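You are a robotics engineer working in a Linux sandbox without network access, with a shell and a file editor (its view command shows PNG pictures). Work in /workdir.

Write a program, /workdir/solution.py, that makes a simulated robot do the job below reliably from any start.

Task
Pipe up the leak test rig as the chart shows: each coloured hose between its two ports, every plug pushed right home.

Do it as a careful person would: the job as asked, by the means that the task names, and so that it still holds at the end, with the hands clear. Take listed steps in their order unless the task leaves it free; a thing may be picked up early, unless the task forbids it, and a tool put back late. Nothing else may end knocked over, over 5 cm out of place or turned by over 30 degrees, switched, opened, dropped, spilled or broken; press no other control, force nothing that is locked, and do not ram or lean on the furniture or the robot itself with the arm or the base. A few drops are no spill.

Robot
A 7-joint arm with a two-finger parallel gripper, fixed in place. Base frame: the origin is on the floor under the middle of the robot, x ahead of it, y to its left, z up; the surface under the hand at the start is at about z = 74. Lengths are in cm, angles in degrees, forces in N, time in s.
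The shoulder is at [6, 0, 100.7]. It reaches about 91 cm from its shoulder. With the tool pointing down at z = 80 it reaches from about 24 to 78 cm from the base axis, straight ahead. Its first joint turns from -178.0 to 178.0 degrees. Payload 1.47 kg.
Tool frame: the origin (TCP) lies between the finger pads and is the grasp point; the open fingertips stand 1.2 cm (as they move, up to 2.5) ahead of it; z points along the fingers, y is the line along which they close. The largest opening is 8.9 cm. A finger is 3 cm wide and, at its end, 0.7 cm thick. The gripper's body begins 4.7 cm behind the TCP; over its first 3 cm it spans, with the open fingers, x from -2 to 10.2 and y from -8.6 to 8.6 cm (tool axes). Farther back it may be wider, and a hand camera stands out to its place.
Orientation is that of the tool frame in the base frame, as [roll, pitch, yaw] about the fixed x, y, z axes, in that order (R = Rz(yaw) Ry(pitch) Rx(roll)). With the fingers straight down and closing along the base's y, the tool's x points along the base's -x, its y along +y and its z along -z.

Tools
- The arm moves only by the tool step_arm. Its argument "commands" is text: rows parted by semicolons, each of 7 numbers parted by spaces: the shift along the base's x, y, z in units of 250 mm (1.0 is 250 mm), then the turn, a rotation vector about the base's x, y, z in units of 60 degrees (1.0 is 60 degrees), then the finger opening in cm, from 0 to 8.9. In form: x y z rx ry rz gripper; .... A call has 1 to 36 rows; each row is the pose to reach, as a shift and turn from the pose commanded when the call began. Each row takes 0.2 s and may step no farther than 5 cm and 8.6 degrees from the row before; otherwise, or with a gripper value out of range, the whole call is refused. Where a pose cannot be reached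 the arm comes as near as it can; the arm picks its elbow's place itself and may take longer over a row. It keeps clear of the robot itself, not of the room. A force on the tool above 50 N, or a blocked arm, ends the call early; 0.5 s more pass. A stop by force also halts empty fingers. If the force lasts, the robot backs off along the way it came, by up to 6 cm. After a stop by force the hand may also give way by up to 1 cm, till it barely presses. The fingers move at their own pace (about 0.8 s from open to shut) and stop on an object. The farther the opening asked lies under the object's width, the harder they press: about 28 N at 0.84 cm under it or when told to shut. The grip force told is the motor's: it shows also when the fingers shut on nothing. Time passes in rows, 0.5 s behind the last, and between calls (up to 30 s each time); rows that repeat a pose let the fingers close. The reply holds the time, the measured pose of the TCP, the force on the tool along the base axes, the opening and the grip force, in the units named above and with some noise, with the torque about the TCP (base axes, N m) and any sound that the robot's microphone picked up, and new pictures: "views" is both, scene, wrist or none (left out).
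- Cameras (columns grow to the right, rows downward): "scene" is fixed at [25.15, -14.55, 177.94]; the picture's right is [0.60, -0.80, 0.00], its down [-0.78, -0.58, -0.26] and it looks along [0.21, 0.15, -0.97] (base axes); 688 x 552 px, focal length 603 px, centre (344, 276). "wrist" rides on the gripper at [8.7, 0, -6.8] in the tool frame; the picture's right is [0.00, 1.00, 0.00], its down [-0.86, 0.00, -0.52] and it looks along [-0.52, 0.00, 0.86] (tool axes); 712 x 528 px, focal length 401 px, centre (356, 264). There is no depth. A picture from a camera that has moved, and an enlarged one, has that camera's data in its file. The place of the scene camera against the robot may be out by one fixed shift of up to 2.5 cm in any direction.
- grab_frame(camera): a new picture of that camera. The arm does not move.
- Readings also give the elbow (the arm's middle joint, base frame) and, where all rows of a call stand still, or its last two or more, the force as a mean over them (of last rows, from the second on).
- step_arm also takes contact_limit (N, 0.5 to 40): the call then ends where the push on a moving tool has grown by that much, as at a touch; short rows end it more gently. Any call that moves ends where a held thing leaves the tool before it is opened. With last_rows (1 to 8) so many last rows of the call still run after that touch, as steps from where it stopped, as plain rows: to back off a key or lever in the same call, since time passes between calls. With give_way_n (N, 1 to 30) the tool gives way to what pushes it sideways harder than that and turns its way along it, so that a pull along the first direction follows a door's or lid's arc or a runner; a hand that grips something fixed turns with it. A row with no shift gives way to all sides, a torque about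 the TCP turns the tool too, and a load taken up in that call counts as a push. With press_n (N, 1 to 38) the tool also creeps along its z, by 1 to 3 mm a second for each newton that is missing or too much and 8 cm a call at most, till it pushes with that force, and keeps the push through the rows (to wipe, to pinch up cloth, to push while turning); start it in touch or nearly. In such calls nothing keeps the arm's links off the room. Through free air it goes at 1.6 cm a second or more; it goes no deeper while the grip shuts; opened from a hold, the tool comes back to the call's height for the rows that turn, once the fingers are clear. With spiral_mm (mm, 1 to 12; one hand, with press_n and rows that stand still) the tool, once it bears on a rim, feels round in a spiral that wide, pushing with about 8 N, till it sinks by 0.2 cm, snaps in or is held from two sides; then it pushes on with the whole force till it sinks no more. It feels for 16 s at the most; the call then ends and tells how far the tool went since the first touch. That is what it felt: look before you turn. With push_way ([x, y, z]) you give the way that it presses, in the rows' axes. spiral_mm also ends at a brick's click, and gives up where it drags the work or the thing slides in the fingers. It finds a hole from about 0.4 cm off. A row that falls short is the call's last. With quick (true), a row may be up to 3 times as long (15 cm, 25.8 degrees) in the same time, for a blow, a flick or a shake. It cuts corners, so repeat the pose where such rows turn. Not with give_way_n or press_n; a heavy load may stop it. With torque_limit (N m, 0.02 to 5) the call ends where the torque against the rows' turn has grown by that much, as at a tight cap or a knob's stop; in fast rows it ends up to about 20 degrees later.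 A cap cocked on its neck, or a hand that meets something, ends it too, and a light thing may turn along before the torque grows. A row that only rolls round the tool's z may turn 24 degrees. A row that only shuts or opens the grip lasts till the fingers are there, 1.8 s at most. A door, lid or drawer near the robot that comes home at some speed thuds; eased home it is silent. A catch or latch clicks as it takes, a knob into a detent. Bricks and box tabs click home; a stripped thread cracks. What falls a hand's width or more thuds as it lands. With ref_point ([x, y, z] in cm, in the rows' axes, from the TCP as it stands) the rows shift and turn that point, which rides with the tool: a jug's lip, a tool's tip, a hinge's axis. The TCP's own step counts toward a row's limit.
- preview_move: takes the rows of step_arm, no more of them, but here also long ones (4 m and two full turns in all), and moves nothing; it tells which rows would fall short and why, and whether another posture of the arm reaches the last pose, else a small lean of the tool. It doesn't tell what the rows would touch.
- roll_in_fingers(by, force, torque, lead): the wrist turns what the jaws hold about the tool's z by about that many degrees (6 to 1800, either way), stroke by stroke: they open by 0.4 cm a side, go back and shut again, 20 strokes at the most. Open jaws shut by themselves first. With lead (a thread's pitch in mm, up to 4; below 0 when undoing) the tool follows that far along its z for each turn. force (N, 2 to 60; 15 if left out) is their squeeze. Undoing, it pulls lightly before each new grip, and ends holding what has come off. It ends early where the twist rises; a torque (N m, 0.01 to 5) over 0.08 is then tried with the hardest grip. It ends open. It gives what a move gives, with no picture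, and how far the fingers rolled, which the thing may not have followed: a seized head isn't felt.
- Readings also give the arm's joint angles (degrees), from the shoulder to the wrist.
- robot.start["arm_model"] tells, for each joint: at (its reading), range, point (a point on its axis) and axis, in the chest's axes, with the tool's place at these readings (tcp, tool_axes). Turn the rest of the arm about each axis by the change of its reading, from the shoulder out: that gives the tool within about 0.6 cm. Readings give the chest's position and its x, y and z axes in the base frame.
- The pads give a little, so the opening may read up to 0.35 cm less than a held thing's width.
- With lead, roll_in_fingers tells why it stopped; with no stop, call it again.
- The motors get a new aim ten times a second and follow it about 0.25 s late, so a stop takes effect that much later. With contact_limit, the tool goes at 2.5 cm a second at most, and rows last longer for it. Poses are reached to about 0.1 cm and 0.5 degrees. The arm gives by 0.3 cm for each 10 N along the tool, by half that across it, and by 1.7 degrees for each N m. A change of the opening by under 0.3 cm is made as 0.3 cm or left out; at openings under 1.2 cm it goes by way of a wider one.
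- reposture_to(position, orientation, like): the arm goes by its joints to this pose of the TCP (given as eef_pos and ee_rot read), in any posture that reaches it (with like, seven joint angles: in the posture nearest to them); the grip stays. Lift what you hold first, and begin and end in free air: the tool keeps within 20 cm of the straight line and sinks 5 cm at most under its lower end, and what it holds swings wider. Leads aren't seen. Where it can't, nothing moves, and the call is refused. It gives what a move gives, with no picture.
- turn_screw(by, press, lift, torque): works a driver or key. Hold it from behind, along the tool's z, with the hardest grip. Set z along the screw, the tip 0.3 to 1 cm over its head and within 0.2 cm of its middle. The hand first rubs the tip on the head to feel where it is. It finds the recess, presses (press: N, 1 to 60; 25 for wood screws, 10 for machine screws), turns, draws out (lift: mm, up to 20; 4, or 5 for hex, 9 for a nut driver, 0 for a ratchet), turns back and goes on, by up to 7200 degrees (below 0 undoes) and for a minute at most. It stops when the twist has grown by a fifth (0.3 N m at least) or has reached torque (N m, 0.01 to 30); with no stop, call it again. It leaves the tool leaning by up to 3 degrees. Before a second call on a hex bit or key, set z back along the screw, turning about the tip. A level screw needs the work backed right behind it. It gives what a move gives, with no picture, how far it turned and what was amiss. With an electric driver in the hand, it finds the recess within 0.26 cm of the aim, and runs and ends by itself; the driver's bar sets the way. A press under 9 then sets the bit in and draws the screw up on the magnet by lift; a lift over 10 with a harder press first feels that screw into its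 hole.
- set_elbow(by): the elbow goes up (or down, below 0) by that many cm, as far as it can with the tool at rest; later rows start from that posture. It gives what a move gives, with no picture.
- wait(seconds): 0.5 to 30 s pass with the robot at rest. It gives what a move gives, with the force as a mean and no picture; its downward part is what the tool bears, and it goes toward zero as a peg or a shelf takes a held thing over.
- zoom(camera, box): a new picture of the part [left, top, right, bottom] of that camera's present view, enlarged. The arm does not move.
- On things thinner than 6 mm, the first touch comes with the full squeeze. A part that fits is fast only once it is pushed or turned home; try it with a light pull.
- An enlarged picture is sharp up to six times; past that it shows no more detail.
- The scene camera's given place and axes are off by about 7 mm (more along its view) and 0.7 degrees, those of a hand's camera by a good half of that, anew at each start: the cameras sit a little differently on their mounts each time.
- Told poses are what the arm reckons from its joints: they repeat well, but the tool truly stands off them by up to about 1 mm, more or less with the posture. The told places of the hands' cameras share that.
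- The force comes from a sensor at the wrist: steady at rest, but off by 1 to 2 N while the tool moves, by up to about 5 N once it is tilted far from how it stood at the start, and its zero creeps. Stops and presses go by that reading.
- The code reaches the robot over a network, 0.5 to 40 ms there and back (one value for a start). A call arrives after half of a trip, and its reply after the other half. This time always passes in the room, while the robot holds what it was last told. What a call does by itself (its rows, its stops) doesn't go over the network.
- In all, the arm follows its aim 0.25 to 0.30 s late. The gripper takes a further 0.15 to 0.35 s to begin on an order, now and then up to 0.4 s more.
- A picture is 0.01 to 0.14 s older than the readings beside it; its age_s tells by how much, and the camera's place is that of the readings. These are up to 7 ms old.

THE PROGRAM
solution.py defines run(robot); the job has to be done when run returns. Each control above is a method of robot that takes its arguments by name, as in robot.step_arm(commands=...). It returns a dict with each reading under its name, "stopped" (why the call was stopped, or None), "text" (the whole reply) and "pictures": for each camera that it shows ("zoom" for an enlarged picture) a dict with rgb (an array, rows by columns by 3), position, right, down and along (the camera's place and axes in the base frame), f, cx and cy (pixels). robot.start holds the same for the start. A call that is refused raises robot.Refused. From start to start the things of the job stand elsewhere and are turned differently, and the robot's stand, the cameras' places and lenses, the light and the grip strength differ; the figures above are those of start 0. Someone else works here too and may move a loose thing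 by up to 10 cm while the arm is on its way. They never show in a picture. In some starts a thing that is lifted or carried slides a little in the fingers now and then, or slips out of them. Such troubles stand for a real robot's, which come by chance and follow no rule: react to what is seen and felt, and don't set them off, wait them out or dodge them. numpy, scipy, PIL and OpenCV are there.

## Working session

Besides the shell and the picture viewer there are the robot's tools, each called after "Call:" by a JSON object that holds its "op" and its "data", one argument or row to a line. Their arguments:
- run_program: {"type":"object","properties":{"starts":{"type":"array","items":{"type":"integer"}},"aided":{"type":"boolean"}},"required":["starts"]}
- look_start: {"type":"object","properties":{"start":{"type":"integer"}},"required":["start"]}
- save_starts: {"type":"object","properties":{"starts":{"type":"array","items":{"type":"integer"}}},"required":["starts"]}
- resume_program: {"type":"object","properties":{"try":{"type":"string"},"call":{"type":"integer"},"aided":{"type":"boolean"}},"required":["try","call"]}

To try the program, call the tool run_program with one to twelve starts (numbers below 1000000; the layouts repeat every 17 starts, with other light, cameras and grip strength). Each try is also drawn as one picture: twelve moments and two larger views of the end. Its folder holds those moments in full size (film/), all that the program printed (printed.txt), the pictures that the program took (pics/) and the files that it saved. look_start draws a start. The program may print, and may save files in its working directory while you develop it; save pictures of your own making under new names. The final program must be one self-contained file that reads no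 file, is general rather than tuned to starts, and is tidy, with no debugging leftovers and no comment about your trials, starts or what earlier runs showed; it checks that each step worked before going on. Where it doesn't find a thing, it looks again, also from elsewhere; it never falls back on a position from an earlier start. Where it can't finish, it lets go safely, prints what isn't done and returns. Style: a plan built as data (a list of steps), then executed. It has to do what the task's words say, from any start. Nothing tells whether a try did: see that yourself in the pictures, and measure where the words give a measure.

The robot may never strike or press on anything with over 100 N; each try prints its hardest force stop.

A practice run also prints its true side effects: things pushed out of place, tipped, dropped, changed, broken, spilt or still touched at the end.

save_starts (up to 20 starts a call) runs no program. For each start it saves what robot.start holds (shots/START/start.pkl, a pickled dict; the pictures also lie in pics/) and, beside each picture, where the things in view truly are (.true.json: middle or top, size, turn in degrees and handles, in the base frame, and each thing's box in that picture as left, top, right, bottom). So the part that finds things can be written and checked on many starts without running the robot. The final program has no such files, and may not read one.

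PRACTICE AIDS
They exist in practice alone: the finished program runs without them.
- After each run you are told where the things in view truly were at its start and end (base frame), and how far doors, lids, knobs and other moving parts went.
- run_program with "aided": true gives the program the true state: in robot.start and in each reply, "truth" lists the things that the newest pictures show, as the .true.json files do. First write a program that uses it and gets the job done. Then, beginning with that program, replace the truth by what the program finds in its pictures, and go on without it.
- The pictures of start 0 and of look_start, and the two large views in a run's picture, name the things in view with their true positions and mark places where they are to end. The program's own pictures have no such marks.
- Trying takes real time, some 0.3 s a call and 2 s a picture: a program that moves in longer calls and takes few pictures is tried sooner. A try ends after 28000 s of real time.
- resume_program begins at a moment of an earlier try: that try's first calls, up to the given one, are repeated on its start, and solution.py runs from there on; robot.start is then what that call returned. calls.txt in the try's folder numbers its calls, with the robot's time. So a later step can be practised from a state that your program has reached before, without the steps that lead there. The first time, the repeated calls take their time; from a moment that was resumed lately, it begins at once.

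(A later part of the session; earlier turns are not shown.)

```bash
cd /workdir; cat src/d_room.py src/e_job.py
```

```text
# The rig's parts (u from, u to, v from, v to, top), the red button among them.
RIG_BLOCKS = np.array([
    (-18.3, 18.3, -15.3, 4.3, 0.5), (-12.4, 12.4, -2.8, 4.0, 4.7), (-16.8, -13.0, -10.6, -3.6, 4.3),
    (-16.7, -13.3, -7.1, -3.7, 6.2), (-10.3, -0.3, -11.3, -8.3, 4.3), (-0.3, 8.5, -10.8, -8.8, 3.8),
    (8.5, 17.0, -11.7, -7.8, 4.3)])
ARCHES = (-22.0, 22.0, -15.0, 5.0, 21.0)
TABLE_FRONT = -31.3
PEDESTAL_RADIUS = 22.0

# Balls (x, y, z, radius) that cover the hand and the wrist.
HAND = np.array([(x * sx, y * sy, z, r) for x, y, z, r in [
    (0.8, 3.2, -2.5, 1.0), (0.5, 5.3, -4.8, 1.2), (0.5, 5.3, -7.0, 1.2), (1.3, 3.8, -5.5, 1.1), (1.3, 0, -5.5, 1.1),
    (1.9, 3.4, -10.0, 1.3), (2.3, 2.3, -14.5, 1.5)] for sx in (-1, 1) for sy in (-1, 1)]
    + [(-4.9, y, z, 0.6) for y in (-1.2, 1.2) for z in (-8.5, -11.3)]
    + [(9.3, 0, -8.0, 2.0), (6.0, 0, -9.5, 1.5), (0, 0, -17.6, 4.3), (0, 0, -21.0, 5.0), (0, 0, -25.5, 6.5)])
PAD_CORNER, PAD_ROUNDING = np.array([1.2, 0.0, 2.1]), 0.35


def finger_balls(opening):
    return np.array([(x * sx, (opening / 2 + r) * sy, z, r) for x, z, r in [
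        (PAD_CORNER[0], PAD_CORNER[2], PAD_ROUNDING), (1.0, 0.9, 0.55), (1.0, -1.0, 0.6)]
        for sx in (-1, 1) for sy in (-1, 1)])


class Room:
    """What the hand must keep clear of: table, rig, the chart behind it and the plugs already in."""

    def __init__(self, rig):
        self.rig = rig
        self.filled = set()

    def gaps(self, points, arches=False, chart=True):
        u, v, w = np.moveaxis(self.rig.local(points), -1, 0)
        posts = [(a - 0.75, a + 0.75, b - 0.75, b + 0.75, c + 4.5) for a, b, c in map(PORTS.get, self.filled)]
        blocks = np.array([*RIG_BLOCKS, *posts, *([ARCHES] if arches and posts else [])]).T
        out = np.array([np.maximum(blocks[0] - u[..., None], u[..., None] - blocks[1]),
                        np.maximum(blocks[2] - v[..., None], v[..., None] - blocks[3]), w[..., None] - blocks[4]])
        to_blocks = np.linalg.norm(np.maximum(out, 0), axis=0) + np.minimum(out.max(axis=0), 0)
        to_chart = np.max([np.abs(u) - 36, (3.5 + 0.42 * w - v) * 0.92, w - 27.5], axis=0)
        to_table = np.maximum(w, np.minimum(TABLE_FRONT - v, np.linalg.norm(points[..., :2], axis=-1) - PEDESTAL_RADIUS))
        return np.min([to_table, to_blocks.min(axis=-1), to_chart if chart else to_table], axis=0)

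    def clearance(self, p, R, balls=HAND, arches=False):
        return (self.gaps(p + balls[:, :3] @ R.T, arches) - balls[:, 3]).min()

    def is_free(self, p, R, margin=2.0):
        return self.clearance(p, R, np.vstack([HAND, finger_balls(4.0)]), arches=True) > margin

    def may_hold_plug(self, points):
        """Whether a loose plug could be at these points."""
        local = self.rig.local(points)
        u, v, w = np.moveaxis(local, -1, 0)
        possible = (np.abs(u) < 62) & (-40 < v) & (v < 18) & ((self.gaps(points, chart=False) > 0.2) | (v < TABLE_FRONT))
        for port in self.filled:
            possible &= np.linalg.norm((local - PORTS[port] - 1.5 * UP) * [1, 1, 0.5], axis=-1) > 1.3
        return possible

    def floor_under(self, point, reach=1.0):
        """The height of the highest surface at or beside this point."""
        u, v, _ = self.rig.local(point)
        tops = [top for u0, u1, v0, v1, top in RIG_BLOCKS if u0 - reach < u < u1 + reach and v0 - reach < v < v1 + reach]
        return self.rig.table + max(tops, default=0.0)


class Grasp:
    """A hold on a plug with the fingers at `angle` to its axis, rolled about it and turned off it by `skew`."""

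    def __init__(self, plug, angle, roll=0, skew=0, opening=3.0, shift=0.0):
        self.plug, self.angle, self.roll, self.skew, self.opening, self.shift = plug, angle, roll, skew, opening, shift
        level = np.cross(plug.axis, UP)
        top = unit(np.cross(level, plug.axis)) if np.linalg.norm(level) > 0.02 else heading(0)
        self.top = top = top * np.cos(np.radians(roll)) + np.cross(plug.axis, top) * np.sin(np.radians(roll))
        axis = plug.axis * np.cos(np.radians(skew)) + np.cross(top, plug.axis) * np.sin(np.radians(skew))
        sine, cosine = np.sin(np.radians(angle)), np.cos(np.radians(angle))
        x, y, z = axis * sine + top * cosine, np.cross(axis, top), axis * cosine - top * sine
        self.R = np.column_stack([x, y, z])
        if angle < 50:
            along, corner = FACE - 0.65 - 2 * PAD_CORNER[0] * sine, PAD_CORNER * [-1, 1, 1]
        else:
            along, corner = -0.3, PAD_CORNER * [0, 1, 1] + [0, 0, PAD_CORNER[0] * abs(cosine) / sine]
        self.p = plug.at(-0.8) + (along + shift + 0.8) * axis - 0.25 * top - self.R @ corner
        self.way = unit(0.5 * top + UP - (UP @ y) * y)

    def renewed(self, plug):
        return Grasp(plug, self.angle, self.roll, self.skew, self.opening, self.shift)

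    def swept(self):
        """Points beside the plug that the fingers pass as they shut."""
        sides = np.linspace(1.1, self.opening / 2 + 0.8, 5)
        along, across = np.meshgrid(np.linspace(-1.2, 1.2, 7), np.r_[sides, -sides])
        return self.plug.at(-0.8) + np.outer(along, np.cross(self.top, self.R[:, 1])) + np.outer(across, self.R[:, 1])

    def is_clear(self, room, dig=0.15):
        return all(room.clearance(self.p + d * self.way, self.R) > 0.6
                   and room.clearance(self.p + d * self.way, self.R, finger_balls(self.opening)) > -dig for d in (0, 2, 6))

    def is_in_reach(self, kin):
        q = kin.posture(self.p, self.R)
        return q is not None and abs(q[6]) < 170 and kin.posture(self.p + 6 * self.way + 4 * UP, self.R) is not None


def clutter(grasp, pictures):
    """How much of the fingers' way is taken by hoses and other plugs."""
    points = grasp.swept()
    seen = [sample(p.hoses(), p.project(points)) for p in pictures if p.shows(points).all()]
    return float(np.min(seen, axis=0).mean()) if seen else 0.0


def raised_hose(plug, pictures, room):
    """Points where both pictures show this plug's hose off the ground, as a search tree."""
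    steps = np.arange(-20, 20, 0.7)
    grid = np.stack(np.meshgrid(steps, steps, np.arange(1.6, 24, 0.7)), axis=-1).reshape(-1, 3)
    grid += plug.at(-6) * [1, 1, 0] + room.rig.table * UP
    for picture in pictures:
        scale = picture.f / np.linalg.norm(plug.middle - picture.position)
        grid = grid[sample(picture.strands(plug.colour, scale), picture.project(grid)) > 0.5]
    grid = grid[np.linalg.norm(grid - plug.middle, axis=1) > 3.2]
    return cKDTree(np.vstack([grid[room.gaps(grid, chart=False) > 1.0], [plug.middle - 99 * UP]]))


def best_grasp(plugs, pictures, room, kin, angles, avoid=()):
    """The least awkward grasp with one of these angles that is clear and within reach, or None."""
    options, shallow = [], angles[0] < 50
    for plug in plugs:
        steep, hose = abs(plug.axis[2]), raised_hose(plug, pictures, room)
        rolls = range(-180, 180, 15) if steep > 0.6 else (0, -10, 10, -20, 20, -32, 32, -45, 45)
        for roll, skew, opening in itertools.product(rolls, (0, -12, 12, -22, 22), (3.0, 2.3)):
            if abs(skew) > 12 and opening < 3:
                continue
            base = (12 * clutter(Grasp(plug, angles[0], roll, skew, opening), pictures) + abs(skew) / 12
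                    + abs(roll) / 30 * (1 - steep) + (3.0 - opening) + 4 * (1 - plug.score))
            for (rank, angle), shift in itertools.product(enumerate(angles), (0.0,) if shallow else (0.0, 1.0)):
                grasp = Grasp(plug, angle, roll, skew, opening, shift)
                balls = grasp.p + HAND[:, :3] @ grasp.R.T + np.array([0, 2.5])[:, None, None] * grasp.way
                bend = np.clip(0.4 + HAND[:, 3] - hose.query(balls)[0], 0, 2)
                nearness = np.exp(-np.linalg.norm(balls - plug.middle, axis=-1) / 12)
                grasp.cost = base + 0.6 * rank + shift + 3 * min((bend * nearness).sum(axis=1).max(), 1.5)
                grasp.cost += sum(2.0 for old in avoid if np.linalg.norm(old.p - grasp.p) < 3 and turn_between(old.R, grasp.R) < 14)
                options.append(grasp)
    options.sort(key=lambda g: g.cost)
    for dig in (0.15,) if shallow else (0.15, 0.6):
        for grasp in itertools.islice((g for g in options if g.is_clear(room, dig)), 150):
            if grasp.is_in_reach(kin):
                return grasp
    return None


def leading(plugs):
    """Of a hose that lies as a U, the plug with the other on its right: plugged in, its hose bends to the front."""
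    if len(plugs) == 2 and plugs[0].axis @ plugs[1].axis > 0.2:
        side = np.cross(plugs[0].axis + plugs[1].axis, UP) @ (plugs[1].middle - plugs[0].middle)
        return [plugs[0] if side > 0 else plugs[1]]
    return plugs


STEEP_ANGLES, SHALLOW_ANGLES = (75, 90, 60, 105, 120), (30, 36, 42)
HOIST = 41.0
GRIP = np.array([-0.9, 0.0, 1.8])
SEARCH_SPOTS = [(0, -20), (-30, -16), (28, -16), (-10, -5), (10, -5), (-44, -12), (42, -10), (-28, 4), (28, 4), (0, 8)]


class Job:
    def __init__(self, robot):
        self.arm = Arm(robot)
        self.kin = self.arm.kin
        self.rig = self.room = None
        self.held = None
        self.failed = []
        self.hints = {colour: [] for colour in COLOURS}

    # Getting about

    def travel(self, p, R):
        """With an empty hand to a pose in free air, over the top where the direct way is not clear."""
        start, goal = self.arm.q, self.kin.posture(p, R, self.arm.q)
        if goal is None:
            raise Trouble("out of reach")
        balls = np.vstack([HAND, finger_balls(self.arm.jaws)])

        def clearance(q):
            return self.room.clearance(*self.kin.forward(q)[:2], balls, arches=True)

        def least_clearance(route):
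            return min(clearance(a + t * (b - a)) for a, b in zip([start] + route, route) for t in np.linspace(0, 1, 14))

        lift = np.eye(7)[1]
        routes = ([[goal]] + [[(start + goal) / 2 - k * lift, goal] for k in (12, 25)]
                  + [[start - k * lift, goal - k * lift, goal] for k in (15, 30, 45)])
        enough = min(2.5, clearance(start) - 0.3, clearance(goal) - 0.3)
        route = next((r for r in routes if least_clearance(r) > enough), None) or max(routes, key=least_clearance)
        for q in route[:-1]:
            self.arm.swing(q)
        self.arm.swing(goal, (p, R))
        if np.linalg.norm(self.arm.p - p) > 1.0:
            raise Trouble("the arm was stopped on its way")

    def is_usable(self, pose):
        return self.room.is_free(*pose) and self.kin.posture(*pose) is not None

    def look(self, target, side, tilt, distance):
        """A picture of `target` from about this side and tilt, or None."""
        for turn, more, farther in sorted(itertools.product((0, -25, 25), (0, 12, 24), (0, 7)), key=lambda o: np.abs(o).sum()):
            pose = viewpoint(target, side + turn, tilt + more, distance + farther)
            if self.is_usable(pose):
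                self.travel(*pose)
                return self.arm.picture()
        return None

    def look_twice(self, target, axis, shift=0):
        """Two pictures of `target` from places set across `axis`; `shift` picks other places."""
        bearing, present = azimuth(target - self.kin.shoulder), azimuth(self.arm.R[:, 1]) + 90
        options = [(1.5 * abs(heading(bearing + turn) @ axis) + abs(wrap(present - bearing) - turn) / 150
                    + (tilts[0] > 10) + (distance - 28) / 8, bearing + turn, tilts, distance)
                   for turn in range(-120, 121, 30) for tilts in ((10, 52), (33, 70)) for distance in (28, 36, 44)]
        usable = ([viewpoint(target, side, tilt, distance) for tilt in tilts] for _, side, tilts, distance in sorted(options))
        usable = list(itertools.islice((poses for poses in usable if all(map(self.is_usable, poses))), shift + 1))
        pictures = []
        for pose in sorted(usable[-1] if usable else [], key=lambda pose: turn_between(self.arm.R, pose[1])):
            self.travel(*pose)
            pictures.append(self.arm.picture())
        return pictures

    # Finding things

    def find_rig(self):
        rig = match_rig(Picture(self.arm.robot.start["pictures"]["wrist"]))
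        for tilt, bearing in itertools.product((46, 15), (30, 0, 60, -30, 90, -60)):
            if rig is None:
                pose = viewpoint(self.kin.shoulder * [1, 1, 0] + 58 * heading(bearing) + NOMINAL_TABLE * UP, bearing, tilt, 50)
                q = self.kin.posture(*pose)
                if q is not None:
                    self.arm.swing(q, pose)
                    rig = match_rig(self.arm.picture())
        if rig is None:
            raise Trouble("the rig was not found")
        self.rig, self.room = rig, Room(rig)

    def survey(self):
        """Measures the rig and the camera, and notes where the hoses lie."""
        self.find_rig()
        back = self.rig.right + 90
        views = [((-4, -5, 4.5), 80, 0, 30), ((-5, -6, 4.5), 60, 55, 25), ((0, -5, 4.5), 0, 55, 32),
                 ((5, -6, 4.5), -60, 55, 25), ((4, -5, 4.5), -80, 0, 30)]
        pictures = [self.look(self.rig.world(spot), back + side, tilt, distance) for spot, side, tilt, distance in views]
        self.rig, self.arm.mount = calibrate(self.rig, [p for p in pictures if p])
        self.room = Room(self.rig)
        for u, side in ((28, -25), (-32, 25)):
            picture = self.look(self.rig.world((u, -13, 0)), back + side, 45, 42)
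            for colour in COLOURS if picture else ():
                self.hints[colour] += find_plugs([picture], colour, self.room)

    def locate(self, colour, shift):
        """The loose plugs of a hose, and the pictures that show them."""
        hints = sorted(self.hints[colour], key=lambda p: -p.score)
        queue = [(np.mean([q.middle for q in hints if np.linalg.norm(q.middle - p.middle) < 10], axis=0), p.axis) for p in hints[:1]]
        queue += [(self.rig.world((u, v, 1)), np.zeros(3)) for u, v in SEARCH_SPOTS]
        followed = []
        for _ in range(len(SEARCH_SPOTS) + 5):
            if not queue:
                break
            target, axis = queue.pop(0)
            pictures = self.look_twice(target, axis, shift)
            plugs = find_plugs(pictures, colour, self.room) if pictures else []
            if plugs and plugs[0].score > 0.72:
                self.hints[colour] = plugs
                return plugs, pictures
            for lead in plugs + [plug for p in pictures for plug in find_plugs([p], colour, self.room)]:
                if len(followed) < 4 and all(np.linalg.norm(lead.middle - other) > 5 for other in followed):
                    followed.append(lead.middle)
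                    queue.insert(0, (lead.middle, lead.axis))
                    break
        raise Trouble(f"no loose {colour} plug was found")

    # Holding a plug

    def pick(self, grasp, pictures):
        """Takes the plug, after a last look from just above it."""
        arm, way = self.arm, grasp.way
        hover = grasp.p + 6 * way
        above = [p for p in hover + np.outer((4, 8, 12, 16), UP) if self.kin.posture(p, grasp.R) is not None]
        self.travel(next((p for p in above if self.room.is_free(p, grasp.R, 1.0)), above[-1]), grasp.R)
        arm.set_jaws(grasp.opening)
        arm.move((hover, grasp.R), settle=1)
        near = arm.picture()
        plug = fit_plug(grasp.plug, pictures + [near], np.array([1, 1, 1, 2, 2, 2.0]), reaches=(0.4, 0.25))
        plug = fit_plug(plug, [near], np.array([3, 3, 60, 3, 3, 100.0]), reaches=(0.3, 0.16))
        if plug.score < 0.6:
            raise Trouble("the plug is no longer where it was seen")
        grasp = grasp.renewed(plug)
        arm.move((grasp.p + 2.0 * way, grasp.R))
        arm.move((grasp.p, grasp.R), step=0.5, settle=1, contact_limit=6)
        if np.linalg.norm(arm.p - grasp.p) > 0.5:
            raise Trouble("something is under the fingers")
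        flat = np.array([1.0, 0.0, 1.0])
        self.held = Plug(plug.colour, (plug.middle - arm.p) @ arm.R * flat, plug.axis @ arm.R * flat)
        arm.set_jaws(0.0)
        if not self.holds():
            raise Trouble("the fingers did not shut on the plug alone")
        arm.move((arm.p + 8 * way, arm.R), step=2.5)
        self.check_hold()

    def holds(self):
        return self.arm.jaws == 0 and 1.2 < self.arm.opening < 1.8

    def check_hold(self):
        if not self.holds():
            raise Trouble("the plug slipped out")

    def held_angle(self):
        return np.degrees(np.arctan2(self.held.axis[0], self.held.axis[2]))

    def measure_hold(self):
        """Updates how the plug sits between the fingers."""
        arm = self.arm
        picture = arm.close_up([206, 200, 506, 500])
        guess = Plug(self.held.colour, arm.p + arm.R @ self.held.middle, arm.R @ self.held.axis)
        sight = unit(guess.middle - picture.position)
        frame = np.column_stack([np.cross(arm.R[:, 1], sight), arm.R[:, 1], sight])
        plug = fit_plug(guess, [picture], np.array([2, 2, 60, 90, 10, 90.0]), frame)
        self.held = Plug(plug.colour, (plug.middle - arm.p) @ arm.R, plug.axis @ arm.R, plug.score)
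        self.held.middle[1] -= self.held.at(-0.9)[1]

    def level_pose(self, middle, side):
        """The tool pose that holds the plug level at `middle`, its tip towards `side`."""
        R = hand_frame(side, 90 - self.held_angle())
        return middle - R @ self.held.middle, R

    def upright_pose(self, tip, side):
        """The tool pose that holds the plug's tip down at `tip`, the hand leaning towards `side`."""
        R = hand_frame(side, -self.held_angle())
        return tip - R @ self.held.at(TIP), R

    def reachable(self, p, R):
        """This pose, drawn in towards the robot's comfortable range as far as needed."""
        for share in np.linspace(0, 1, 11):
            wrist = p - 24.7 * R[:, 2] - self.kin.shoulder
            nearer = p + share * (40 * unit(wrist * [1, 1, 0]) - wrist * [1, 1, 0])
            if self.kin.posture(nearer, R) is not None:
                return nearer, R
        raise Trouble("out of reach")

    def carry(self, *poses, **pace):
        self.arm.glide(GRIP, *[self.reachable(*pose) for pose in poses], **pace)
        self.check_hold()
        if self.arm.reading["stopped"]:
            raise Trouble("the hand was stopped while carrying")

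    def held_plug(self):
        return Plug(self.held.colour, self.arm.p + self.arm.R @ self.held.middle, self.arm.R @ self.held.axis, 1.0)

    def lay_by(self, plug, anchor):
        """The nearest clear place where the plug would lie fit for a shallow grasp."""
        rig = self.rig
        u, v, _ = rig.local(plug.middle)
        facing = azimuth(plug.axis) - rig.right
        if anchor is not None:
            u, v, facing = PORTS[anchor][0] + 11, -20, 0
        others = np.array([rig.local(p.at(s))[:2] for colour, seen in self.hints.items() if colour != plug.colour
                           for p in seen for s in (0, -5)] + [(99, 99)])

        def effort(option):
            a, b, turn = option
            crowding = np.maximum(6 - np.linalg.norm(others - (a, b), axis=1), 0).sum()
            return np.hypot(a - u, b - v) + 0.25 * abs(wrap(turn - facing)) + 4 * crowding

        for a, b, turn in sorted(itertools.product(range(-42, 43, 3), (-14, -17, -20, -23), range(-180, 180, 15)), key=effort):
            place = Plug(plug.colour, rig.world((a, b, BODY_RADIUS)), heading(rig.right + turn), 1.0)
            grasps = [Grasp(place, angle, 0, skew) for angle, skew in ((30, 0), (36, -15), (36, 15))]
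            if (self.room.floor_under(place.middle, 3.0) == rig.table and all(g.is_clear(self.room) for g in grasps)
                    and all(g.is_in_reach(self.kin) for g in grasps)
                    and self.kin.posture(*self.level_pose(place.middle, rig.right + turn)) is not None):
                return place
        raise Trouble("there is no place to lay the plug")

    def put_down(self, anchor):
        """Draws the held plug to a place where it can be taken with a shallow grasp, and leaves it there."""
        arm, plug = self.arm, self.held_plug()
        place = self.lay_by(plug, anchor)
        side, before = azimuth(place.axis), place.at(-4)
        height = 3.5 + max(self.room.floor_under(plug.middle + t * (before - plug.middle), 4.0) for t in np.linspace(0, 1, 9))
        rise = max(height - plug.middle[2], 0.0) * UP
        self.carry((arm.p + rise, arm.R), self.level_pose(before * [1, 1, 0] + height * UP, side),
                   self.level_pose(place.middle + 0.9 * UP, side), step=2.5)
        arm.move((arm.p - 0.8 * UP, arm.R), step=0.4, contact_limit=4)
        self.hints[plug.colour] = [place]
        self.let_go(UP)

    def let_go(self, way):
        arm = self.arm
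        arm.set_jaws(2.8)
        self.held = None
        clear = arm.p + 5 * way
        height = max(self.rig.table + (25 if self.room.gaps(clear, arches=True) < 6 and self.room.filled else 14) - clear[2], 5)
        arm.move((clear, arm.R), self.reachable(clear + height * UP, arm.R), step=3.0)
        arm.set_jaws(8.9)

    def fetch(self, colour, anchor, attempt):
        """Ends with a loose plug of this hose held in a shallow grasp."""
        for moves in range(3):
            plugs, pictures = self.locate(colour, attempt)
            wanted = leading(plugs) if moves + attempt < 2 else plugs
            for choice, angles in ((wanted, SHALLOW_ANGLES), (wanted, STEEP_ANGLES), (plugs, STEEP_ANGLES)):
                grasp = best_grasp(choice, pictures, self.room, self.kin, angles, self.failed)
                if grasp is not None:
                    break
            else:
                raise Trouble("the plug cannot be reached")
            self.failed.append(grasp)
            self.pick(grasp, pictures)
            self.failed.pop()
            if angles is SHALLOW_ANGLES:
                return
            self.put_down(anchor)
        raise Trouble("the plug does not lie fit for a grasp")

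    # Plugging in

    def lean_for(self, port):
        """The side towards which the hand leans at this port."""
        def awkwardness(turn):
            p, R = self.upright_pose(self.rig.port(port) - 1.5 * UP, self.rig.right + turn)
            q = self.kin.posture(p, R)
            if q is None or abs(q[6]) > 165:
                return np.inf
            return abs(turn + 10) / 40 + 3 * max(0, 1.5 - self.room.clearance(p, R)) + 2 * self.crowding(port, turn)
        turn = min((0, -20, -40, -60, 20, -80, 180, -160, -140), key=awkwardness)
        return self.rig.right + turn

    def crowding(self, port, turn):
        ahead = np.array(PORTS[port]) + 4.5 * heading(turn)
        return sum(max(0, 1 - np.linalg.norm(ahead - PORTS[other]) / 3.5) for other in self.room.filled)

    def bring(self, colour, port, anchor):
        """Carries the held plug to just above its port; a free end is laid in front of the rig on the way."""
        rig, side = self.rig, self.lean_for(port)
        u, v, w = PORTS[port]
        if anchor is None:
            arm, (a, b, _) = self.arm, rig.local(self.arm.p)
            self.carry((rig.world((a, b + 4, 30)), arm.R), (rig.world((0.9 * a, -16, HOIST)), arm.R),
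                       self.upright_pose(rig.world((u + 2, -15, HOIST - 5)), side), ease=5)
            path = [(u + 2, -15, 15), (u, v, w + 4)]
            self.hints[colour] = [Plug(colour, rig.world((u + 6, -17, 1)), heading(rig.right), 1.0)]
        else:
            a, b, _ = PORTS[anchor]
            self.carry((rig.world((a + 3, min(b, v) - 6, 21)), self.arm.R))
            path = [((a + u) / 2 + 2, (b + v) / 2 - 2, 20), (u + 2, v, 17), (u, v, w + 4)]
        self.carry(*[self.upright_pose(rig.world(spot), side) for spot in path], step=2.5)
        return side

    def push_home(self, port, side):
        arm, mouth = self.arm, self.rig.port(port)
        self.measure_hold()
        arm.move(self.upright_pose(mouth + 0.4 * UP, side), step=1.5, settle=2)
        arm.send([(arm.p, arm.R)] * 4, press_n=9, spiral_mm=5, push_way=[0, 0, -1])
        heard = str(arm.reading.get("heard"))
        arm.move((arm.p - 1.6 * UP, arm.R), step=0.15, contact_limit=22)
        if "snap" not in heard + str(arm.reading.get("heard")):
            raise Trouble("the plug did not snap in")
        self.room.filled.add(port)
        self.let_go(unit(heading(side) + 0.8 * UP))

    def recover(self, colour, anchor):
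        if self.held is not None and self.holds():
            self.arm.move((self.arm.p + 6 * UP, self.arm.R), step=1.5)
            self.put_down(anchor)
        elif self.arm.jaws < 8:
            self.let_go(UP)

    def connect(self, colour, port, other):
        anchor = other if other in self.room.filled else None
        for attempt in range(3):
            try:
                self.fetch(colour, anchor, attempt)
                self.push_home(port, self.bring(colour, port, anchor))
                if anchor is not None:
                    self.hints[colour] = []
                return
            except Trouble as trouble:
                print(f"{colour} to {port}: {trouble}")
                self.recover(colour, anchor)
        raise Trouble(f"{colour} is not in {port}")


CHART = [("blue", "AIR", "IN"), ("red", "OPEN", "A"), ("yellow", "SHUT", "B"),
         ("green", "SENSE", "C"), ("white", "FILL", "D")]
PLAN = [("survey",)] + [("connect", colour, *ports) for colour, front, back in CHART for ports in ((front, back), (back, front))]


def run(robot):
    job = Job(robot)
    for name, *arguments in PLAN:
        try:
            getattr(job, name)(*arguments)
        except Trouble as trouble:
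            print("Not done:", trouble)
```

```bash
cd /workdir; cat spy.py tr.sh sheet.py load.py solution.py; ls runs
```

```text
"""dev harness: logs every call and the job's steps, with the truth where there is one"""
import time,pickle,numpy as np,traceback,cv2
class Watchdog(BaseException): pass
SKIP=('stopped','text','clock','eef_pos','ee_rot','wrist_force','moment','opening','grip_force','joint angles','elbow','chest position','chest axes','pictures','truth',"joints allow a turn about the tool's z of",'mean force')
class Spy:
    def __init__(s,robot,calls,secs):
        s._r=robot; s._n=calls; s._t0=time.time(); s._t=s._t0+secs; s.start=robot.start; s.Refused=robot.Refused
        s.f=open('trace.txt','w'); s.k=0; s.truth={}; s.log=[]; s.tag=''; s.last=robot.start
    def note(s,*a): print(*a,file=s.f,flush=True)
    def __getattr__(s,k):
        f=getattr(s._r,k)
        def g(**kw):
            s._n-=1
            if s._n<0 or time.time()>s._t: raise Watchdog('watchdog')
            try: r=f(**kw)
            except s.Refused as e:
                s.note('   REFUSED',k,str(e)[:200]); raise
            s.k+=1
            if r.get('pictures'):
                if r.get('truth'):
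                    for n in {t['name'] for t in r['truth']}: s.truth[n]=[t for t in r['truth'] if t['name']==n]
                for key,pic in r['pictures'].items():
                    d=dict(pic); d['rgb']=cv2.imencode('.png',d['rgb'])[1]
                    d.update(tag=f"{s.k} {s.tag}",cam=kw.get('camera'),key=key,truth=r.get('truth'),eef=s.last['eef_pos'],rot=s.last['ee_rot'],opening=s.last['opening']); s.log.append(d)
                s.note(f'   {s.k} pic#{len(s.log)-1}',k,kw.get('camera'))
            else:
                s.last=r
                opt={a:b for a,b in kw.items() if a not in('commands','position','orientation','like')}
                s.note(f'   {s.k}',k[:6],kw.get('commands','').count(';')+1,opt or '',r['clock'],r['eef_pos'],np.round(r['ee_rot']).astype(int).tolist(),'F',r['wrist_force'],'op',r['opening'],'q',np.round(r['joint angles']).astype(int).tolist(),r['stopped'] or '',{a:b for a,b in r.items() if a not in SKIP} or '')
                if 'press_n' in kw: s.note('      TEXT',r['text'].replace('\n',' | ')[-420:])
            return r
        return g
def fmt(v,n=2): return '['+' '.join(f'{x:.{n}f}' for x in v)+']'
def go(S,robot,calls=700,secs=1500,scene=True,plan=None,setup=None):
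    spy=Spy(robot,calls,secs); J=S.Job; state={}
    def terr(job,plug):
        tt=spy.truth.get(plug.colour+' hose plug') or []
        if not tt: return ''
        t=min(tt,key=lambda t:np.linalg.norm(t['centre']-plug.middle))
        return f"err{fmt(plug.middle-t['centre'])} yaw{S.wrap(S.azimuth(plug.axis)-t['yaw']+90):.0f} tilt{np.degrees(np.arccos(abs(plug.axis[2]))):.0f}/{t['tilt']}"
    def desc(job,p): return f"{p.colour} {fmt(job.rig.local(p.middle),1)} az{S.wrap(S.azimuth(p.axis)-job.rig.right):.0f} dip{-np.degrees(np.arcsin(p.axis[2])):.0f} s{p.score:.2f} {terr(job,p)}"
    def shot(job,point,k=2.2):
        if not scene: return
        c=robot.start['pictures']['scene']; d=np.asarray(point)-c['position']; z=d@c['along']
        u,v=c['cx']+c['f']*(d@c['right'])/z,c['cy']+c['f']*(d@c['down'])/z; h,w=c['rgb'].shape[:2]
        k=max(1,z/c['f']*w/(110/k)); a,b=w/2/k,h/2/k; u=np.clip(u,a,w-a); v=np.clip(v,b,h-b)
        spy.zoom(camera='scene',box=[int(u-a),int(v-b),int(u+a),int(v+b)])
    def wrap(name,before=None,after=None):
        if not hasattr(J,name): return
        f=getattr(J,name)
        def g(job,*a,**kw):
            state['job']=job; old=spy.tag; spy.tag=name
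            spy.note('>',name,*[x for x in a if isinstance(x,(str,int,float,type(None)))],before(job,*a) if before else '')
            try: r=f(job,*a,**kw)
            except S.Trouble as e:
                spy.note('!',name,e)
                if name in('pick','push_home','bring','put_down'): spy.tag='FAIL '+name; shot(job,job.arm.p,3)
                raise
            finally: spy.tag=old
            if after: spy.tag='/'+name; spy.note('<',name,after(job,r,*a) or ''); spy.tag=old
            return r
        setattr(J,name,g)
    def world_held(job): return S.Plug(job.held.colour,job.arm.p+job.arm.R@job.held.middle,job.arm.R@job.held.axis,job.held.score)
    def held(job): return f"held {fmt(job.held.middle)} ang{job.held_angle():.1f} y{job.held.axis[1]:.3f} s{job.held.score:.2f}"
    def after_survey(job,r):
        pickle.dump((job.rig.origin,job.rig.right,job.arm.mount),open('rig.pkl','wb'))
        return f"{fmt(job.rig.origin)} {job.rig.right:.1f} mount{fmt(job.arm.mount[:3])}{fmt(np.degrees(job.arm.mount[3:]))}\n"+'\n'.join('    '+desc(job,p) for c in job.hints.values() for p in c)
    wrap('survey',None,after_survey); wrap('connect',None,lambda job,r,*a: shot(job,job.rig.world((0,-10,3)),1.6))
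    wrap('locate',None,lambda job,r,*a:' | '.join(desc(job,p) for p in r[0]))
    wrap('pick',lambda job,g,*a:f"angle{g.angle} roll{g.roll} skew{g.skew} op{g.opening} cost{g.cost:.1f} {fmt(job.rig.local(g.plug.middle),1)}",lambda job,r,*a:held(job))
    wrap('measure_hold',lambda job,*a:state.update(prior=world_held(job)) or held(job),lambda job,r,*a:held(job)+' '+terr(job,world_held(job))+' prior '+terr(job,state['prior']))
    wrap('bring',None,lambda job,r,*a:(shot(job,job.arm.p,2.2),f'lean {S.wrap(r-job.rig.right):.0f}')[1])
    for n in('push_home','put_down','recover','let_go','hoist','inspect','stand_clear','reseat','tug'): wrap(n)
    if plan: S.PLAN=plan(S.PLAN)
    if setup: setup(S,spy)
    try: S.run(spy)
    except Watchdog: print('WATCHDOG')
    except Exception: print(traceback.format_exc()[-900:])
    pickle.dump(spy.log,open('log.pkl','wb'))
    job=state.get('job')
    print('filled',job and job.room and len(job.room.filled),'clock',spy.last['clock'],'calls',spy.k,'real',round(time.time()-spy._t0))
#!/bin/bash
# short view of a trace
grep -v '^   [0-9]' $1/trace.txt | grep -v '^> \(locate\|hoist\|let_go\|push_home\|recover\|measure\|bring\|survey\)\|^    [a-z]\|^< connect\|^< pick\|^< bring lean 0' | sed -e 's/.*since the first touch: \(\[[^]]*\]\).*/      sank \1/' -e 's/ prior err.*//' -e 's/^< measure_hold held//' -e 's/^< locate//' -e 's/^> pick/  pick/' | cut -c1-${2:-190}
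import sys,pickle,cv2,numpy as np
def read(d):
    L=pickle.load(open(d+'/log.pkl','rb'))
    for x in L:
        if x['rgb'].ndim<3: x['rgb']=cv2.imdecode(x['rgb'],1)
    return L
def sheet(ims,out,cols=4,w=500):
    T=[]
    for im,tag in ims:
        h=int(w*0.78); s=min(w/im.shape[1],h/im.shape[0]); x=cv2.resize(im,None,fx=s,fy=s,interpolation=cv2.INTER_AREA)
        t=np.zeros((h,w,3),np.uint8); t[:x.shape[0],:x.shape[1]]=x[:h,:w]; cv2.putText(t,str(tag),(5,20),0,0.6,(0,255,255),2); T.append(t)
    while len(T)%cols: T.append(np.zeros_like(T[0]))
    cv2.imwrite(out,np.vstack([np.hstack(T[i:i+cols]) for i in range(0,len(T),cols)]))
if __name__=='__main__':
    L=read(sys.argv[1]); a=sys.argv[2] if len(sys.argv)>2 else 'all'
    idx=range(len(L)) if a=='all' else [i for i,x in enumerate(L) if x.get('cam')=='scene'] if a=='scene' else [i for i,x in enumerate(L) if a[1:] in x['tag']] if a[0]=='=' else eval(a)
    cols=int(sys.argv[3]) if len(sys.argv)>3 else 4; w=int(sys.argv[4]) if len(sys.argv)>4 else 450
    sheet([(L[i]['rgb'][...,::-1].copy(),f"#{i} {L[i]['tag']}") for i in idx],'my/sheet.png',cols,w)
import glob,sys,types
def load():
    m=types.ModuleType('sol'); sys.modules['sol']=m
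    exec(compile(''.join(open(f).read() for f in sorted(glob.glob('/workdir/src/*.py'))),'sol','exec'),m.__dict__); return m
import sys
sys.path.insert(0,'/workdir')
from load import load; S=load()
import spy
def run(robot): spy.go(S,robot,calls=650,secs=1500)
002_start15
003_start6
004_start6
005_start6
006_start6
007_start6
009_start0
009_start10
009_start13
009_start14
009_start15
009_start2
009_start3
009_start4
009_start8
010_start0
010_start13
010_start3
010_start6
011_start20
011_start23
011_start3
011_start6
012_start0
012_start10
012_start13
012_start8
```

```bash
cd /workdir; ./tr.sh runs/012_start0 170 | head -90; grep -A3 press_n runs/012_start0/trace.txt | cut -c1-330 | head -30
```

```text
< survey [55.49 -2.12 74.02] -90.0 mount[0.10 -0.48 -0.15][-0.04 0.10 -0.01]
> connect blue AIR IN 
 blue [-20.2 -25.1 0.9] az-86 dip0 s1.00 err[-0.13 0.01 0.19] yaw-0 tilt90/90 | blue [-16.0 -24.8 0.9] az-86 dip0 s1.00 err[-0.15 0.01 0.19] yaw-0 tilt90/90
  pick angle36 roll0 skew-22 op3.0 cost3.1 [-16.0 -24.8 0.9]
 [-0.30 -0.11 2.89] ang36.1 y-0.120 s0.98 err[-0.04 -0.18 0.14] yaw91 tilt7/7
      sank [0.34, -0.04, -0.58]
! push_home the plug did not snap in
> put_down None 
 blue [-32.4 -14.3 0.9] az60 dip0 s1.00 err[0.03 0.04 0.22] yaw0 tilt90/90
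  pick angle30 roll0 skew0 op3.0 cost0.0 [-32.4 -14.3 0.9]
 [-0.65 -0.01 2.66] ang30.2 y-0.008 s0.94 err[-0.05 -0.09 0.09] yaw86 tilt1/3
      sank [0.06, -0.13, -0.53]
> connect blue IN AIR 
 blue [-4.5 -15.8 1.1] az-1 dip20 s0.95 err[-0.12 -0.07 0.12] yaw17 tilt70/72
  pick angle42 roll10 skew0 op3.0 cost8.2 [-4.5 -15.8 1.1]
< bring lean -20
 [-0.12 0.06 2.87] ang42.2 y0.062 s0.97 err[-0.08 -0.15 0.13] yaw-50 tilt4/7
      sank [-0.01, -0.46, -0.67]
! push_home the plug did not snap in
> put_down AIR 
 blue [-15.9 -21.7 1.6] az-109 dip36 s0.93 err[-0.16 0.12 0.17] yaw-140 tilt54/56
  pick angle36 roll32 skew-12 op3.0 cost4.8 [-15.9 -21.7 1.6]
! pick the fingers did not shut on the plug alone
 blue [-17.4 -22.5 1.5] az-111 dip29 s0.96 err[-0.06 0.15 0.20] yaw-154 tilt61/61
  pick angle36 roll45 skew0 op3.0 cost1.6 [-17.4 -22.5 1.5]
 [-0.42 0.01 2.83] ang36.4 y0.015 s0.98 err[-0.06 -0.12 0.15] yaw112 tilt1/4
      sank [-0.15, -0.38, -0.72]
! push_home the plug did not snap in
> put_down AIR 
! connect blue is not in IN
> connect red OPEN A 
 red [17.3 -25.2 0.9] az-65 dip1 s1.00 err[-0.09 0.11 0.24] yaw-1 tilt89/90 | red [21.0 -23.4 0.9] az-65 dip-0 s1.00 err[-0.11 0.04 0.24] yaw-1 tilt90/90
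  pick angle42 roll0 skew12 op3.0 cost2.4 [21.0 -23.4 0.9]
< bring lean -20
 [-0.18 0.18 2.88] ang41.9 y0.196 s0.87 err[-0.03 -0.10 0.10] yaw-89 tilt11/12
      sank [-0.34, -0.07, -0.7]
! push_home the plug did not snap in
> put_down None 
 red [3.3 -23.5 1.0] az-158 dip2 s1.00 err[-0.02 0.14 0.20] yaw0 tilt88/90 | red [2.6 -19.9 1.0] az-169 dip2 s1.00 err[-0.05 0.14 0.25] yaw0 tilt88/90
  pick angle30 roll0 skew0 op3.0 cost4.5 [3.3 -23.5 1.0]
 [-0.54 -0.02 2.72] ang30.4 y-0.021 s0.83 err[-0.06 -0.16 0.19] yaw104 tilt1/2
      sank [0.21, -0.08, -0.61]
! push_home the plug did not snap in
> put_down None 
 red [7.0 -22.8 1.2] az23 dip4 s1.00 err[0.06 0.08 0.38] yaw-0 tilt86/90
  pick angle30 roll-20 skew-12 op3.0 cost2.8 [7.0 -22.8 1.2]
 [-1.08 -0.10 2.87] ang29.8 y-0.111 s0.63 err[-0.10 -0.03 0.16] yaw152 tilt6/11
      sank [0.44, 0.09, -0.83]
! push_home the plug did not snap in
> put_down None 
! connect red is not in OPEN
> connect red A OPEN 
 red [3.7 -24.2 1.0] az-91 dip-1 s1.00 err[-0.11 0.08 0.20] yaw-180 tilt89/90 | red [-1.9 -6.4 2.4] az47 dip34 s0.84 err[0.02 0.01 0.34] yaw-159 tilt56/62
  pick angle36 roll-10 skew0 op3.0 cost2.8 [3.7 -24.2 1.0]
! pick the plug slipped out
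 red [4.6 -26.6 1.1] az-101 dip0 s1.00 err[-0.16 0.09 0.28] yaw180 tilt90/90 | red [-1.6 -6.5 2.6] az50 dip37 s0.81 err[-0.09 -0.18 0.51] yaw-159 tilt53/63
  pick angle30 roll-20 skew-12 op2.3 cost2.6 [4.6 -26.6 1.1]
 [-0.85 -0.08 2.93] ang29.8 y-0.091 s0.99 err[-0.00 -0.10 0.06] yaw-26 tilt5/5
      sank [0.36, -0.02, -0.53]
! push_home the plug did not snap in
> put_down None 
 red [-33.4 -14.1 1.1] az121 dip-7 s1.00 err[-0.00 0.09 0.19] yaw174 tilt83/97
  pick angle75 roll0 skew0 op3.0 cost1.8 [-33.4 -14.1 1.1]
> put_down None 
 red [-33.0 -14.1 1.1] az119 dip-7 s1.00 err[0.03 0.02 0.25] yaw174 tilt83/98
  pick angle75 roll10 skew0 op3.0 cost1.2 [-33.0 -14.1 1.1]
> put_down None 
 red [-33.4 -13.9 1.1] az112 dip-8 s1.00 err[0.10 0.11 0.22] yaw174 tilt82/98
  pick angle36 roll-10 skew-22 op3.0 cost3.1 [-33.4 -13.9 1.1]
< bring lean -20
 [-0.32 -0.07 2.90] ang36.1 y-0.083 s0.54 err[-0.22 -0.20 0.09] yaw-42 tilt5/10
      sank [-0.24, -0.25, -0.81]
> connect yellow SHUT B 
 yellow [-41.4 -22.2 0.8] az-110 dip0 s1.00 err[-0.11 0.09 0.14] yaw0 tilt90/90 | yellow [-45.4 -20.8 0.8] az-110 dip0 s1.00 err[-0.08 0.05 0.13] yaw0 tilt90/90
  pick angle30 roll0 skew0 op3.0 cost0.5 [-41.4 -22.2 0.8]
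 [-0.58 -0.01 2.68] ang30.0 y-0.011 s0.91 err[-0.00 -0.01 0.06] yaw109 tilt1/1
      sank [0.15, -0.12, -0.58]
! push_home the plug did not snap in
> put_down None 
 yellow [1.6 -23.9 1.0] az156 dip1 s1.00 err[-0.00 0.12 0.28] yaw-0 tilt89/90 | yellow [-2.5 -21.4 1.1] az-160 dip15 s1.00 err[-0.06 0.21 0.26] yaw-2 tilt75/78
  pick angle30 roll10 skew0 op3.0 cost0.7 [1.6 -23.9 1.0]
 [-0.77 -0.02 2.66] ang30.2 y-0.020 s0.93 err[0.01 0.01 0.05] yaw49 tilt1/2
      sank [0.21, -0.24, -0.59]
! push_home the plug did not snap in
> put_down None 
 yellow [7.1 -19.9 1.0] az140 dip1 s1.00 err[-0.02 0.12 0.19] yaw-1 tilt89/89 | yellow [5.9 -16.3 1.2] az-176 dip5 s0.97 err[-0.03 0.11 0.47] yaw-1 tilt85/90
  pick angle30 roll0 skew12 op3.0 cost3.7 [7.1 -19.9 1.0]
 [-0.56 0.04 2.70] ang30.5 y0.045 s0.97 err[-0.02 -0.15 0.18] yaw-104 tilt3/4
      sank [0.11, -0.23, -0.63]
! push_home the plug did not snap in
   35 step_a 4 {'press_n': 9, 'spiral_mm': 5, 'push_way': [0, 0, -1]} 74.9 [46.73, 10.63, 81.83] [178, 38, -94] F [-0.6, -0.5, 0.7] op 1.48 q [-3, 9, 2, 138, 55, 48, 49] stopped in row 4: it sank and bears again, or is held from two sides; the commanded pose is now the measured one {'the tool went since the first touch': [0.34, 
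      TEXT ngles: [-2.7, 8.8, 2.1, 138.0, 55.2, 48.3, 49.1] | elbow: [15.69, -0.28, 128.9] | joints allow a turn about the tool's z of: [120.0, -220.0] | the tool went since the first touch: [0.34, -0.04, -0.58] | chest position: [-0.01, -0.0, 100.7] | chest axes: [[1.0, 0.0, 0.0], [0.0, 1.0, 0.0], [0.0, 0.0, 1.0]] | stopped in 
   36 step_a 11 {'contact_limit': 22} 77.0 [46.75, 10.59, 81.82] [178, 38, -94] F [-1.2, -0.7, 1.9] op 1.51 q [-3, 9, 2, 138, 55, 48, 49] stopped in row 8: the force on the tool changed by as much as was asked; the commanded pose now lies on the row's line, as far along as the tool got {'stopped in row 8': "the force on the tool
! push_home the plug did not snap in
--
   61 step_a 4 {'press_n': 9, 'spiral_mm': 5, 'push_way': [0, 0, -1]} 140.4 [46.75, 10.61, 81.71] [-179, 32, -89] F [-0.8, 1.4, 2.3] op 1.51 q [47, 11, -46, 137, 57, 50, 47]  {'the tool went since the first touch': [0.06, -0.13, -0.53]}
      TEXT | mean force: [0.13, -1.31, 7.38] | moment: [0.15, 0.0, 0.01] | opening: 1.51 | grip_force: 27.8 | joint angles: [47.2, 11.1, -45.9, 137.4, 56.9, 50.4, 47.2] | elbow: [15.01, 4.2, 128.71] | joints allow a turn about the tool's z of: [130.0, -220.0] | the tool went since the first touch: [0.06, -0.13, -0.53] | chest po
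   62 step_a 11 {'contact_limit': 22} 143.2 [46.73, 10.53, 81.12] [-179, 32, -89] F [-1.3, 0.0, 2.0] op 1.48 q [46, 12, -45, 137, 58, 51, 46] stopped in row 11: the force on the tool changed by as much as was asked; the commanded pose now lies on the row's line, as far along as the tool got {'heard': 'snap', 'stopped in row 11':
> let_go 
--
   86 step_a 4 {'press_n': 9, 'spiral_mm': 5, 'push_way': [0, 0, -1]} 189.1 [55.0, 5.48, 82.11] [180, 44, -106] F [-0.3, 3.6, 7.5] op 1.51 q [13, 20, -23, 125, 69, 57, 46]  {'the tool went since the first touch': [-0.01, -0.46, -0.67]}
      TEXT orce: [-1.33, 0.39, 7.47] | moment: [0.28, -0.1, 0.05] | opening: 1.51 | grip_force: 27.7 | joint angles: [12.6, 20.2, -22.7, 125.3, 68.7, 56.8, 45.6] | elbow: [20.7, 1.2, 126.49] | joints allow a turn about the tool's z of: [130.0, -220.0] | the tool went since the first touch: [-0.01, -0.46, -0.67] | chest position:
   87 step_a 11 {'contact_limit': 22} 191.6 [55.02, 5.41, 82.01] [-180, 45, -105] F [-1.5, 0.1, 0.5] op 1.51 q [12, 21, -22, 125, 69, 58, 44] stopped in row 10: the force on the tool changed by as much as was asked; the commanded pose now lies on the row's line, as far along as the tool got {'stopped in row 10': "the force on th
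! push_home the plug did not snap in
--
   132 step_a 4 {'press_n': 9, 'spiral_mm': 5, 'push_way': [0, 0, -1]} 273.6 [55.38, 5.43, 82.07] [180, 39, -91] F [0.3, -0.2, -0.2] op 1.48 q [10, 24, -20, 117, 55, 62, 45] stopped in row 4: it sank and bears again, or is held from two sides; the commanded pose is now the measured one {'the tool went since the first touch': [-0
      TEXT les: [9.9, 24.0, -19.8, 116.8, 54.9, 62.4, 45.3] | elbow: [22.5, 1.11, 125.47] | joints allow a turn about the tool's z of: [130.0, -230.0] | the tool went since the first touch: [-0.15, -0.38, -0.72] | chest position: [-0.01, -0.0, 100.7] | chest axes: [[1.0, 0.0, 0.0], [0.0, 1.0, 0.0], [0.0, 0.0, 1.0]] | stopped in 
   133 step_a 11 {'contact_limit': 22} 276.2 [55.53, 5.4, 81.99] [-180, 40, -90] F [0.5, -0.6, 2.1] op 1.51 q [9, 24, -20, 116, 55, 63, 45] stopped in row 11: the force on the tool changed by as much as was asked; the commanded pose now lies on the row's line, as far along as the tool got {'stopped in row 11': "the force on the 
! push_home the plug did not snap in
--
   159 step_a 4 {'press_n': 9, 'spiral_mm': 5, 'push_way': [0, 0, -1]} 324.2 [45.23, -2.58, 81.92] [178, 43, -109] F [1.1, -0.7, -3.2] op 1.51 q [-16, 8, -8, 140, 57, 56, 41] stopped in row 4: it sank and bears again, or is held from two sides; the commanded pose is now the measured one {'the tool went since the first touch': [-
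      TEXT  [-15.8, 8.0, -7.6, 140.3, 56.8, 55.7, 41.0] | elbow: [14.7, -3.21, 129.0] | joints allow a turn about the tool's z of: [130.0, -210.0] | the tool went since the first touch: [-0.34, -0.07, -0.7] | chest position: [0.0, -0.0, 100.7] | chest axes: [[1.0, 0.0, -0.0001], [0.0, 1.0, 0.0], [0.0001, 0.0, 1.0]] | stopped in 
   160 step_a 11 {'contact_limit': 22} 326.7 [45.26, -2.61, 81.74] [178, 44, -108] F [-1.3, 0.3, 2.0] op 1.51 q [-16, 9, -8, 140, 57, 56, 40] stopped in row 10: the force on the tool changed by as much as was asked; the commanded pose now lies on the row's line, as far along as the tool got {'stopped in row 10': "the force on th
! push_home the plug did not snap in
--
   186 step_a 4 {'press_n': 9, 'spiral_mm': 5, 'push_way': [0, 0, -1]} 388.5 [45.86, -2.28, 81.78] [178, 33, -91] F [-8.1, 0.3, 7.6] op 1.51 q [-32, 10, 15, 134, 36, 54, 47]  {'the tool went since the first touch': [0.21, -0.08, -0.61]}
      TEXT ean force: [-0.25, -1.42, 7.34] | moment: [0.29, 0.22, 0.09] | opening: 1.51 | grip_force: 28.3 | joint angles: [-32.2, 10.4, 14.8, 134.0, 35.8, 53.7, 46.9] | elbow: [15.39, -4.4, 128.63] | joints allow a turn about the tool's z of: [130.0, -220.0] | the tool went since the first touch: [0.21, -0.08, -0.61] | chest po
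   187 step_a 11 {'contact_limit': 22} 391.3 [45.86, -2.43, 80.98] [179, 33, -90] F [-14.5, -0.6, 26.1] op 1.51 q [-32, 12, 15, 134, 36, 53, 46]  
! push_home the plug did not snap in
--
```

```bash
cd /workdir; grep -A2 press_n runs/010_start3/trace.txt | cut -c1-520 | head -14
```

```text
   53 step_a 4 {'press_n': 22, 'spiral_mm': 5, 'push_way': [0, 0, -1]} 89.2 [32.88, 47.42, 81.09] [180, 39, -44] F [-0.1, 0.3, 0.3] op 1.49 q [62, 30, -16, 110, 59, 58, 51] stopped in row 4: it sank and bears again, or is held from two sides; the commanded pose is now the measured one {'the tool went since the first touch': [0.33, -0.24, -1.59], 'heard': 'snap', 'stopped in row 4': 'it sank and bears again, or is held from two sides; the commanded pose is now the measured one'}
      TEXT , -16.0, 110.2, 58.8, 58.5, 51.2] | elbow: [16.19, 15.9, 123.69] | joints allow a turn about the tool's z of: [120.0, -230.0] | the tool went since the first touch: [0.33, -0.24, -1.59] | chest position: [0.01, -0.01, 100.71] | chest axes: [[1.0, 0.0, 0.0], [0.0, 1.0, 0.0], [0.0, 0.0, 1.0]] | heard: snap | stopped in row 4: it sank and bears again, or is held from two sides; the commanded pose is now the measured one
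> let_go 
--
   79 step_a 4 {'press_n': 22, 'spiral_mm': 5, 'push_way': [0, 0, -1]} 134.3 [42.42, 50.32, 81.47] [179, 44, -44] F [-0.6, 0.5, 0.4] op 1.49 q [52, 46, -16, 84, 58, 73, 54] stopped in row 4: it sank and bears again, or is held from two sides; the commanded pose is now the measured one {'the tool went since the first touch': [0.2, -0.13, -1.51], 'heard': 'snap', 'stopped in row 4': 'it sank and bears again, or is held from two sides; the commanded pose is now the measured one'}
      TEXT .0, -15.7, 83.6, 58.2, 73.1, 53.7] | elbow: [22.39, 18.31, 117.4] | joints allow a turn about the tool's z of: [120.0, -280.0] | the tool went since the first touch: [0.2, -0.13, -1.51] | chest position: [0.01, -0.01, 100.71] | chest axes: [[1.0, 0.0, 0.0], [0.0, 1.0, 0.0], [0.0, 0.0, 1.0]] | heard: snap | stopped in row 4: it sank and bears again, or is held from two sides; the commanded pose is now the measured one
> let_go 
--
   103 step_a 4 {'press_n': 22, 'spiral_mm': 5, 'push_way': [0, 0, -1]} 174.0 [40.7, 37.1, 81.1] [180, 48, -64] F [-0.3, 0.5, 0.8] op 1.49 q [47, 25, -18, 121, 70, 60, 43] stopped in row 4: it sank and bears again, or is held from two sides; the commanded pose is now the measured one {'the tool went since the first touch': [0.11, -0.15, -1.22], 'heard': 'snap', 'stopped in row 4': 'it sank and bears again, or is held from two sides; the commanded pose is now the measured one'}
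      TEXT , -17.9, 121.1, 70.5, 60.0, 42.7] | elbow: [18.59, 11.2, 125.19] | joints allow a turn about the tool's z of: [130.0, -220.0] | the tool went since the first touch: [0.11, -0.15, -1.22] | chest position: [0.01, -0.01, 100.71] | chest axes: [[1.0, 0.0, 0.0], [0.0, 1.0, 0.0], [0.0, 0.0, 1.0]] | heard: snap | stopped in row 4: it sank and bears again, or is held from two sides; the commanded pose is now the measured one
> let_go 
--
   131 step_a 4 {'press_n': 22, 'spiral_mm': 5, 'push_way': [0, 0, -1]} 210.4 [45.91, 46.86, 81.48] [179, 38, -43] F [-0.1, 0.4, -0.1] op 1.49 q [33, 44, 6, 84, 37, 65, 61] stopped in row 4: it sank and bears again, or is held from two sides; the commanded pose is now the measured one {'the tool went since the first touch': [0.11, -0.36, -1.5], 'heard': 'snap', 'stopped in row 4': 'it sank and bears again, or is held from two sides; the commanded pose is now the measured one'}
      TEXT 44.3, 6.3, 83.6, 36.8, 65.4, 60.6] | elbow: [26.0, 13.62, 118.01] | joints allow a turn about the tool's z of: [120.0, -280.0] | the tool went since the first touch: [0.11, -0.36, -1.5] | chest position: [0.01, -0.01, 100.71] | chest axes: [[1.0, 0.0, 0.0], [0.0, 1.0, 0.0], [0.0, 0.0, 1.0]] | heard: snap | stopped in row 4: it sank and bears again, or is held from two sides; the commanded pose is now the measured one
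```

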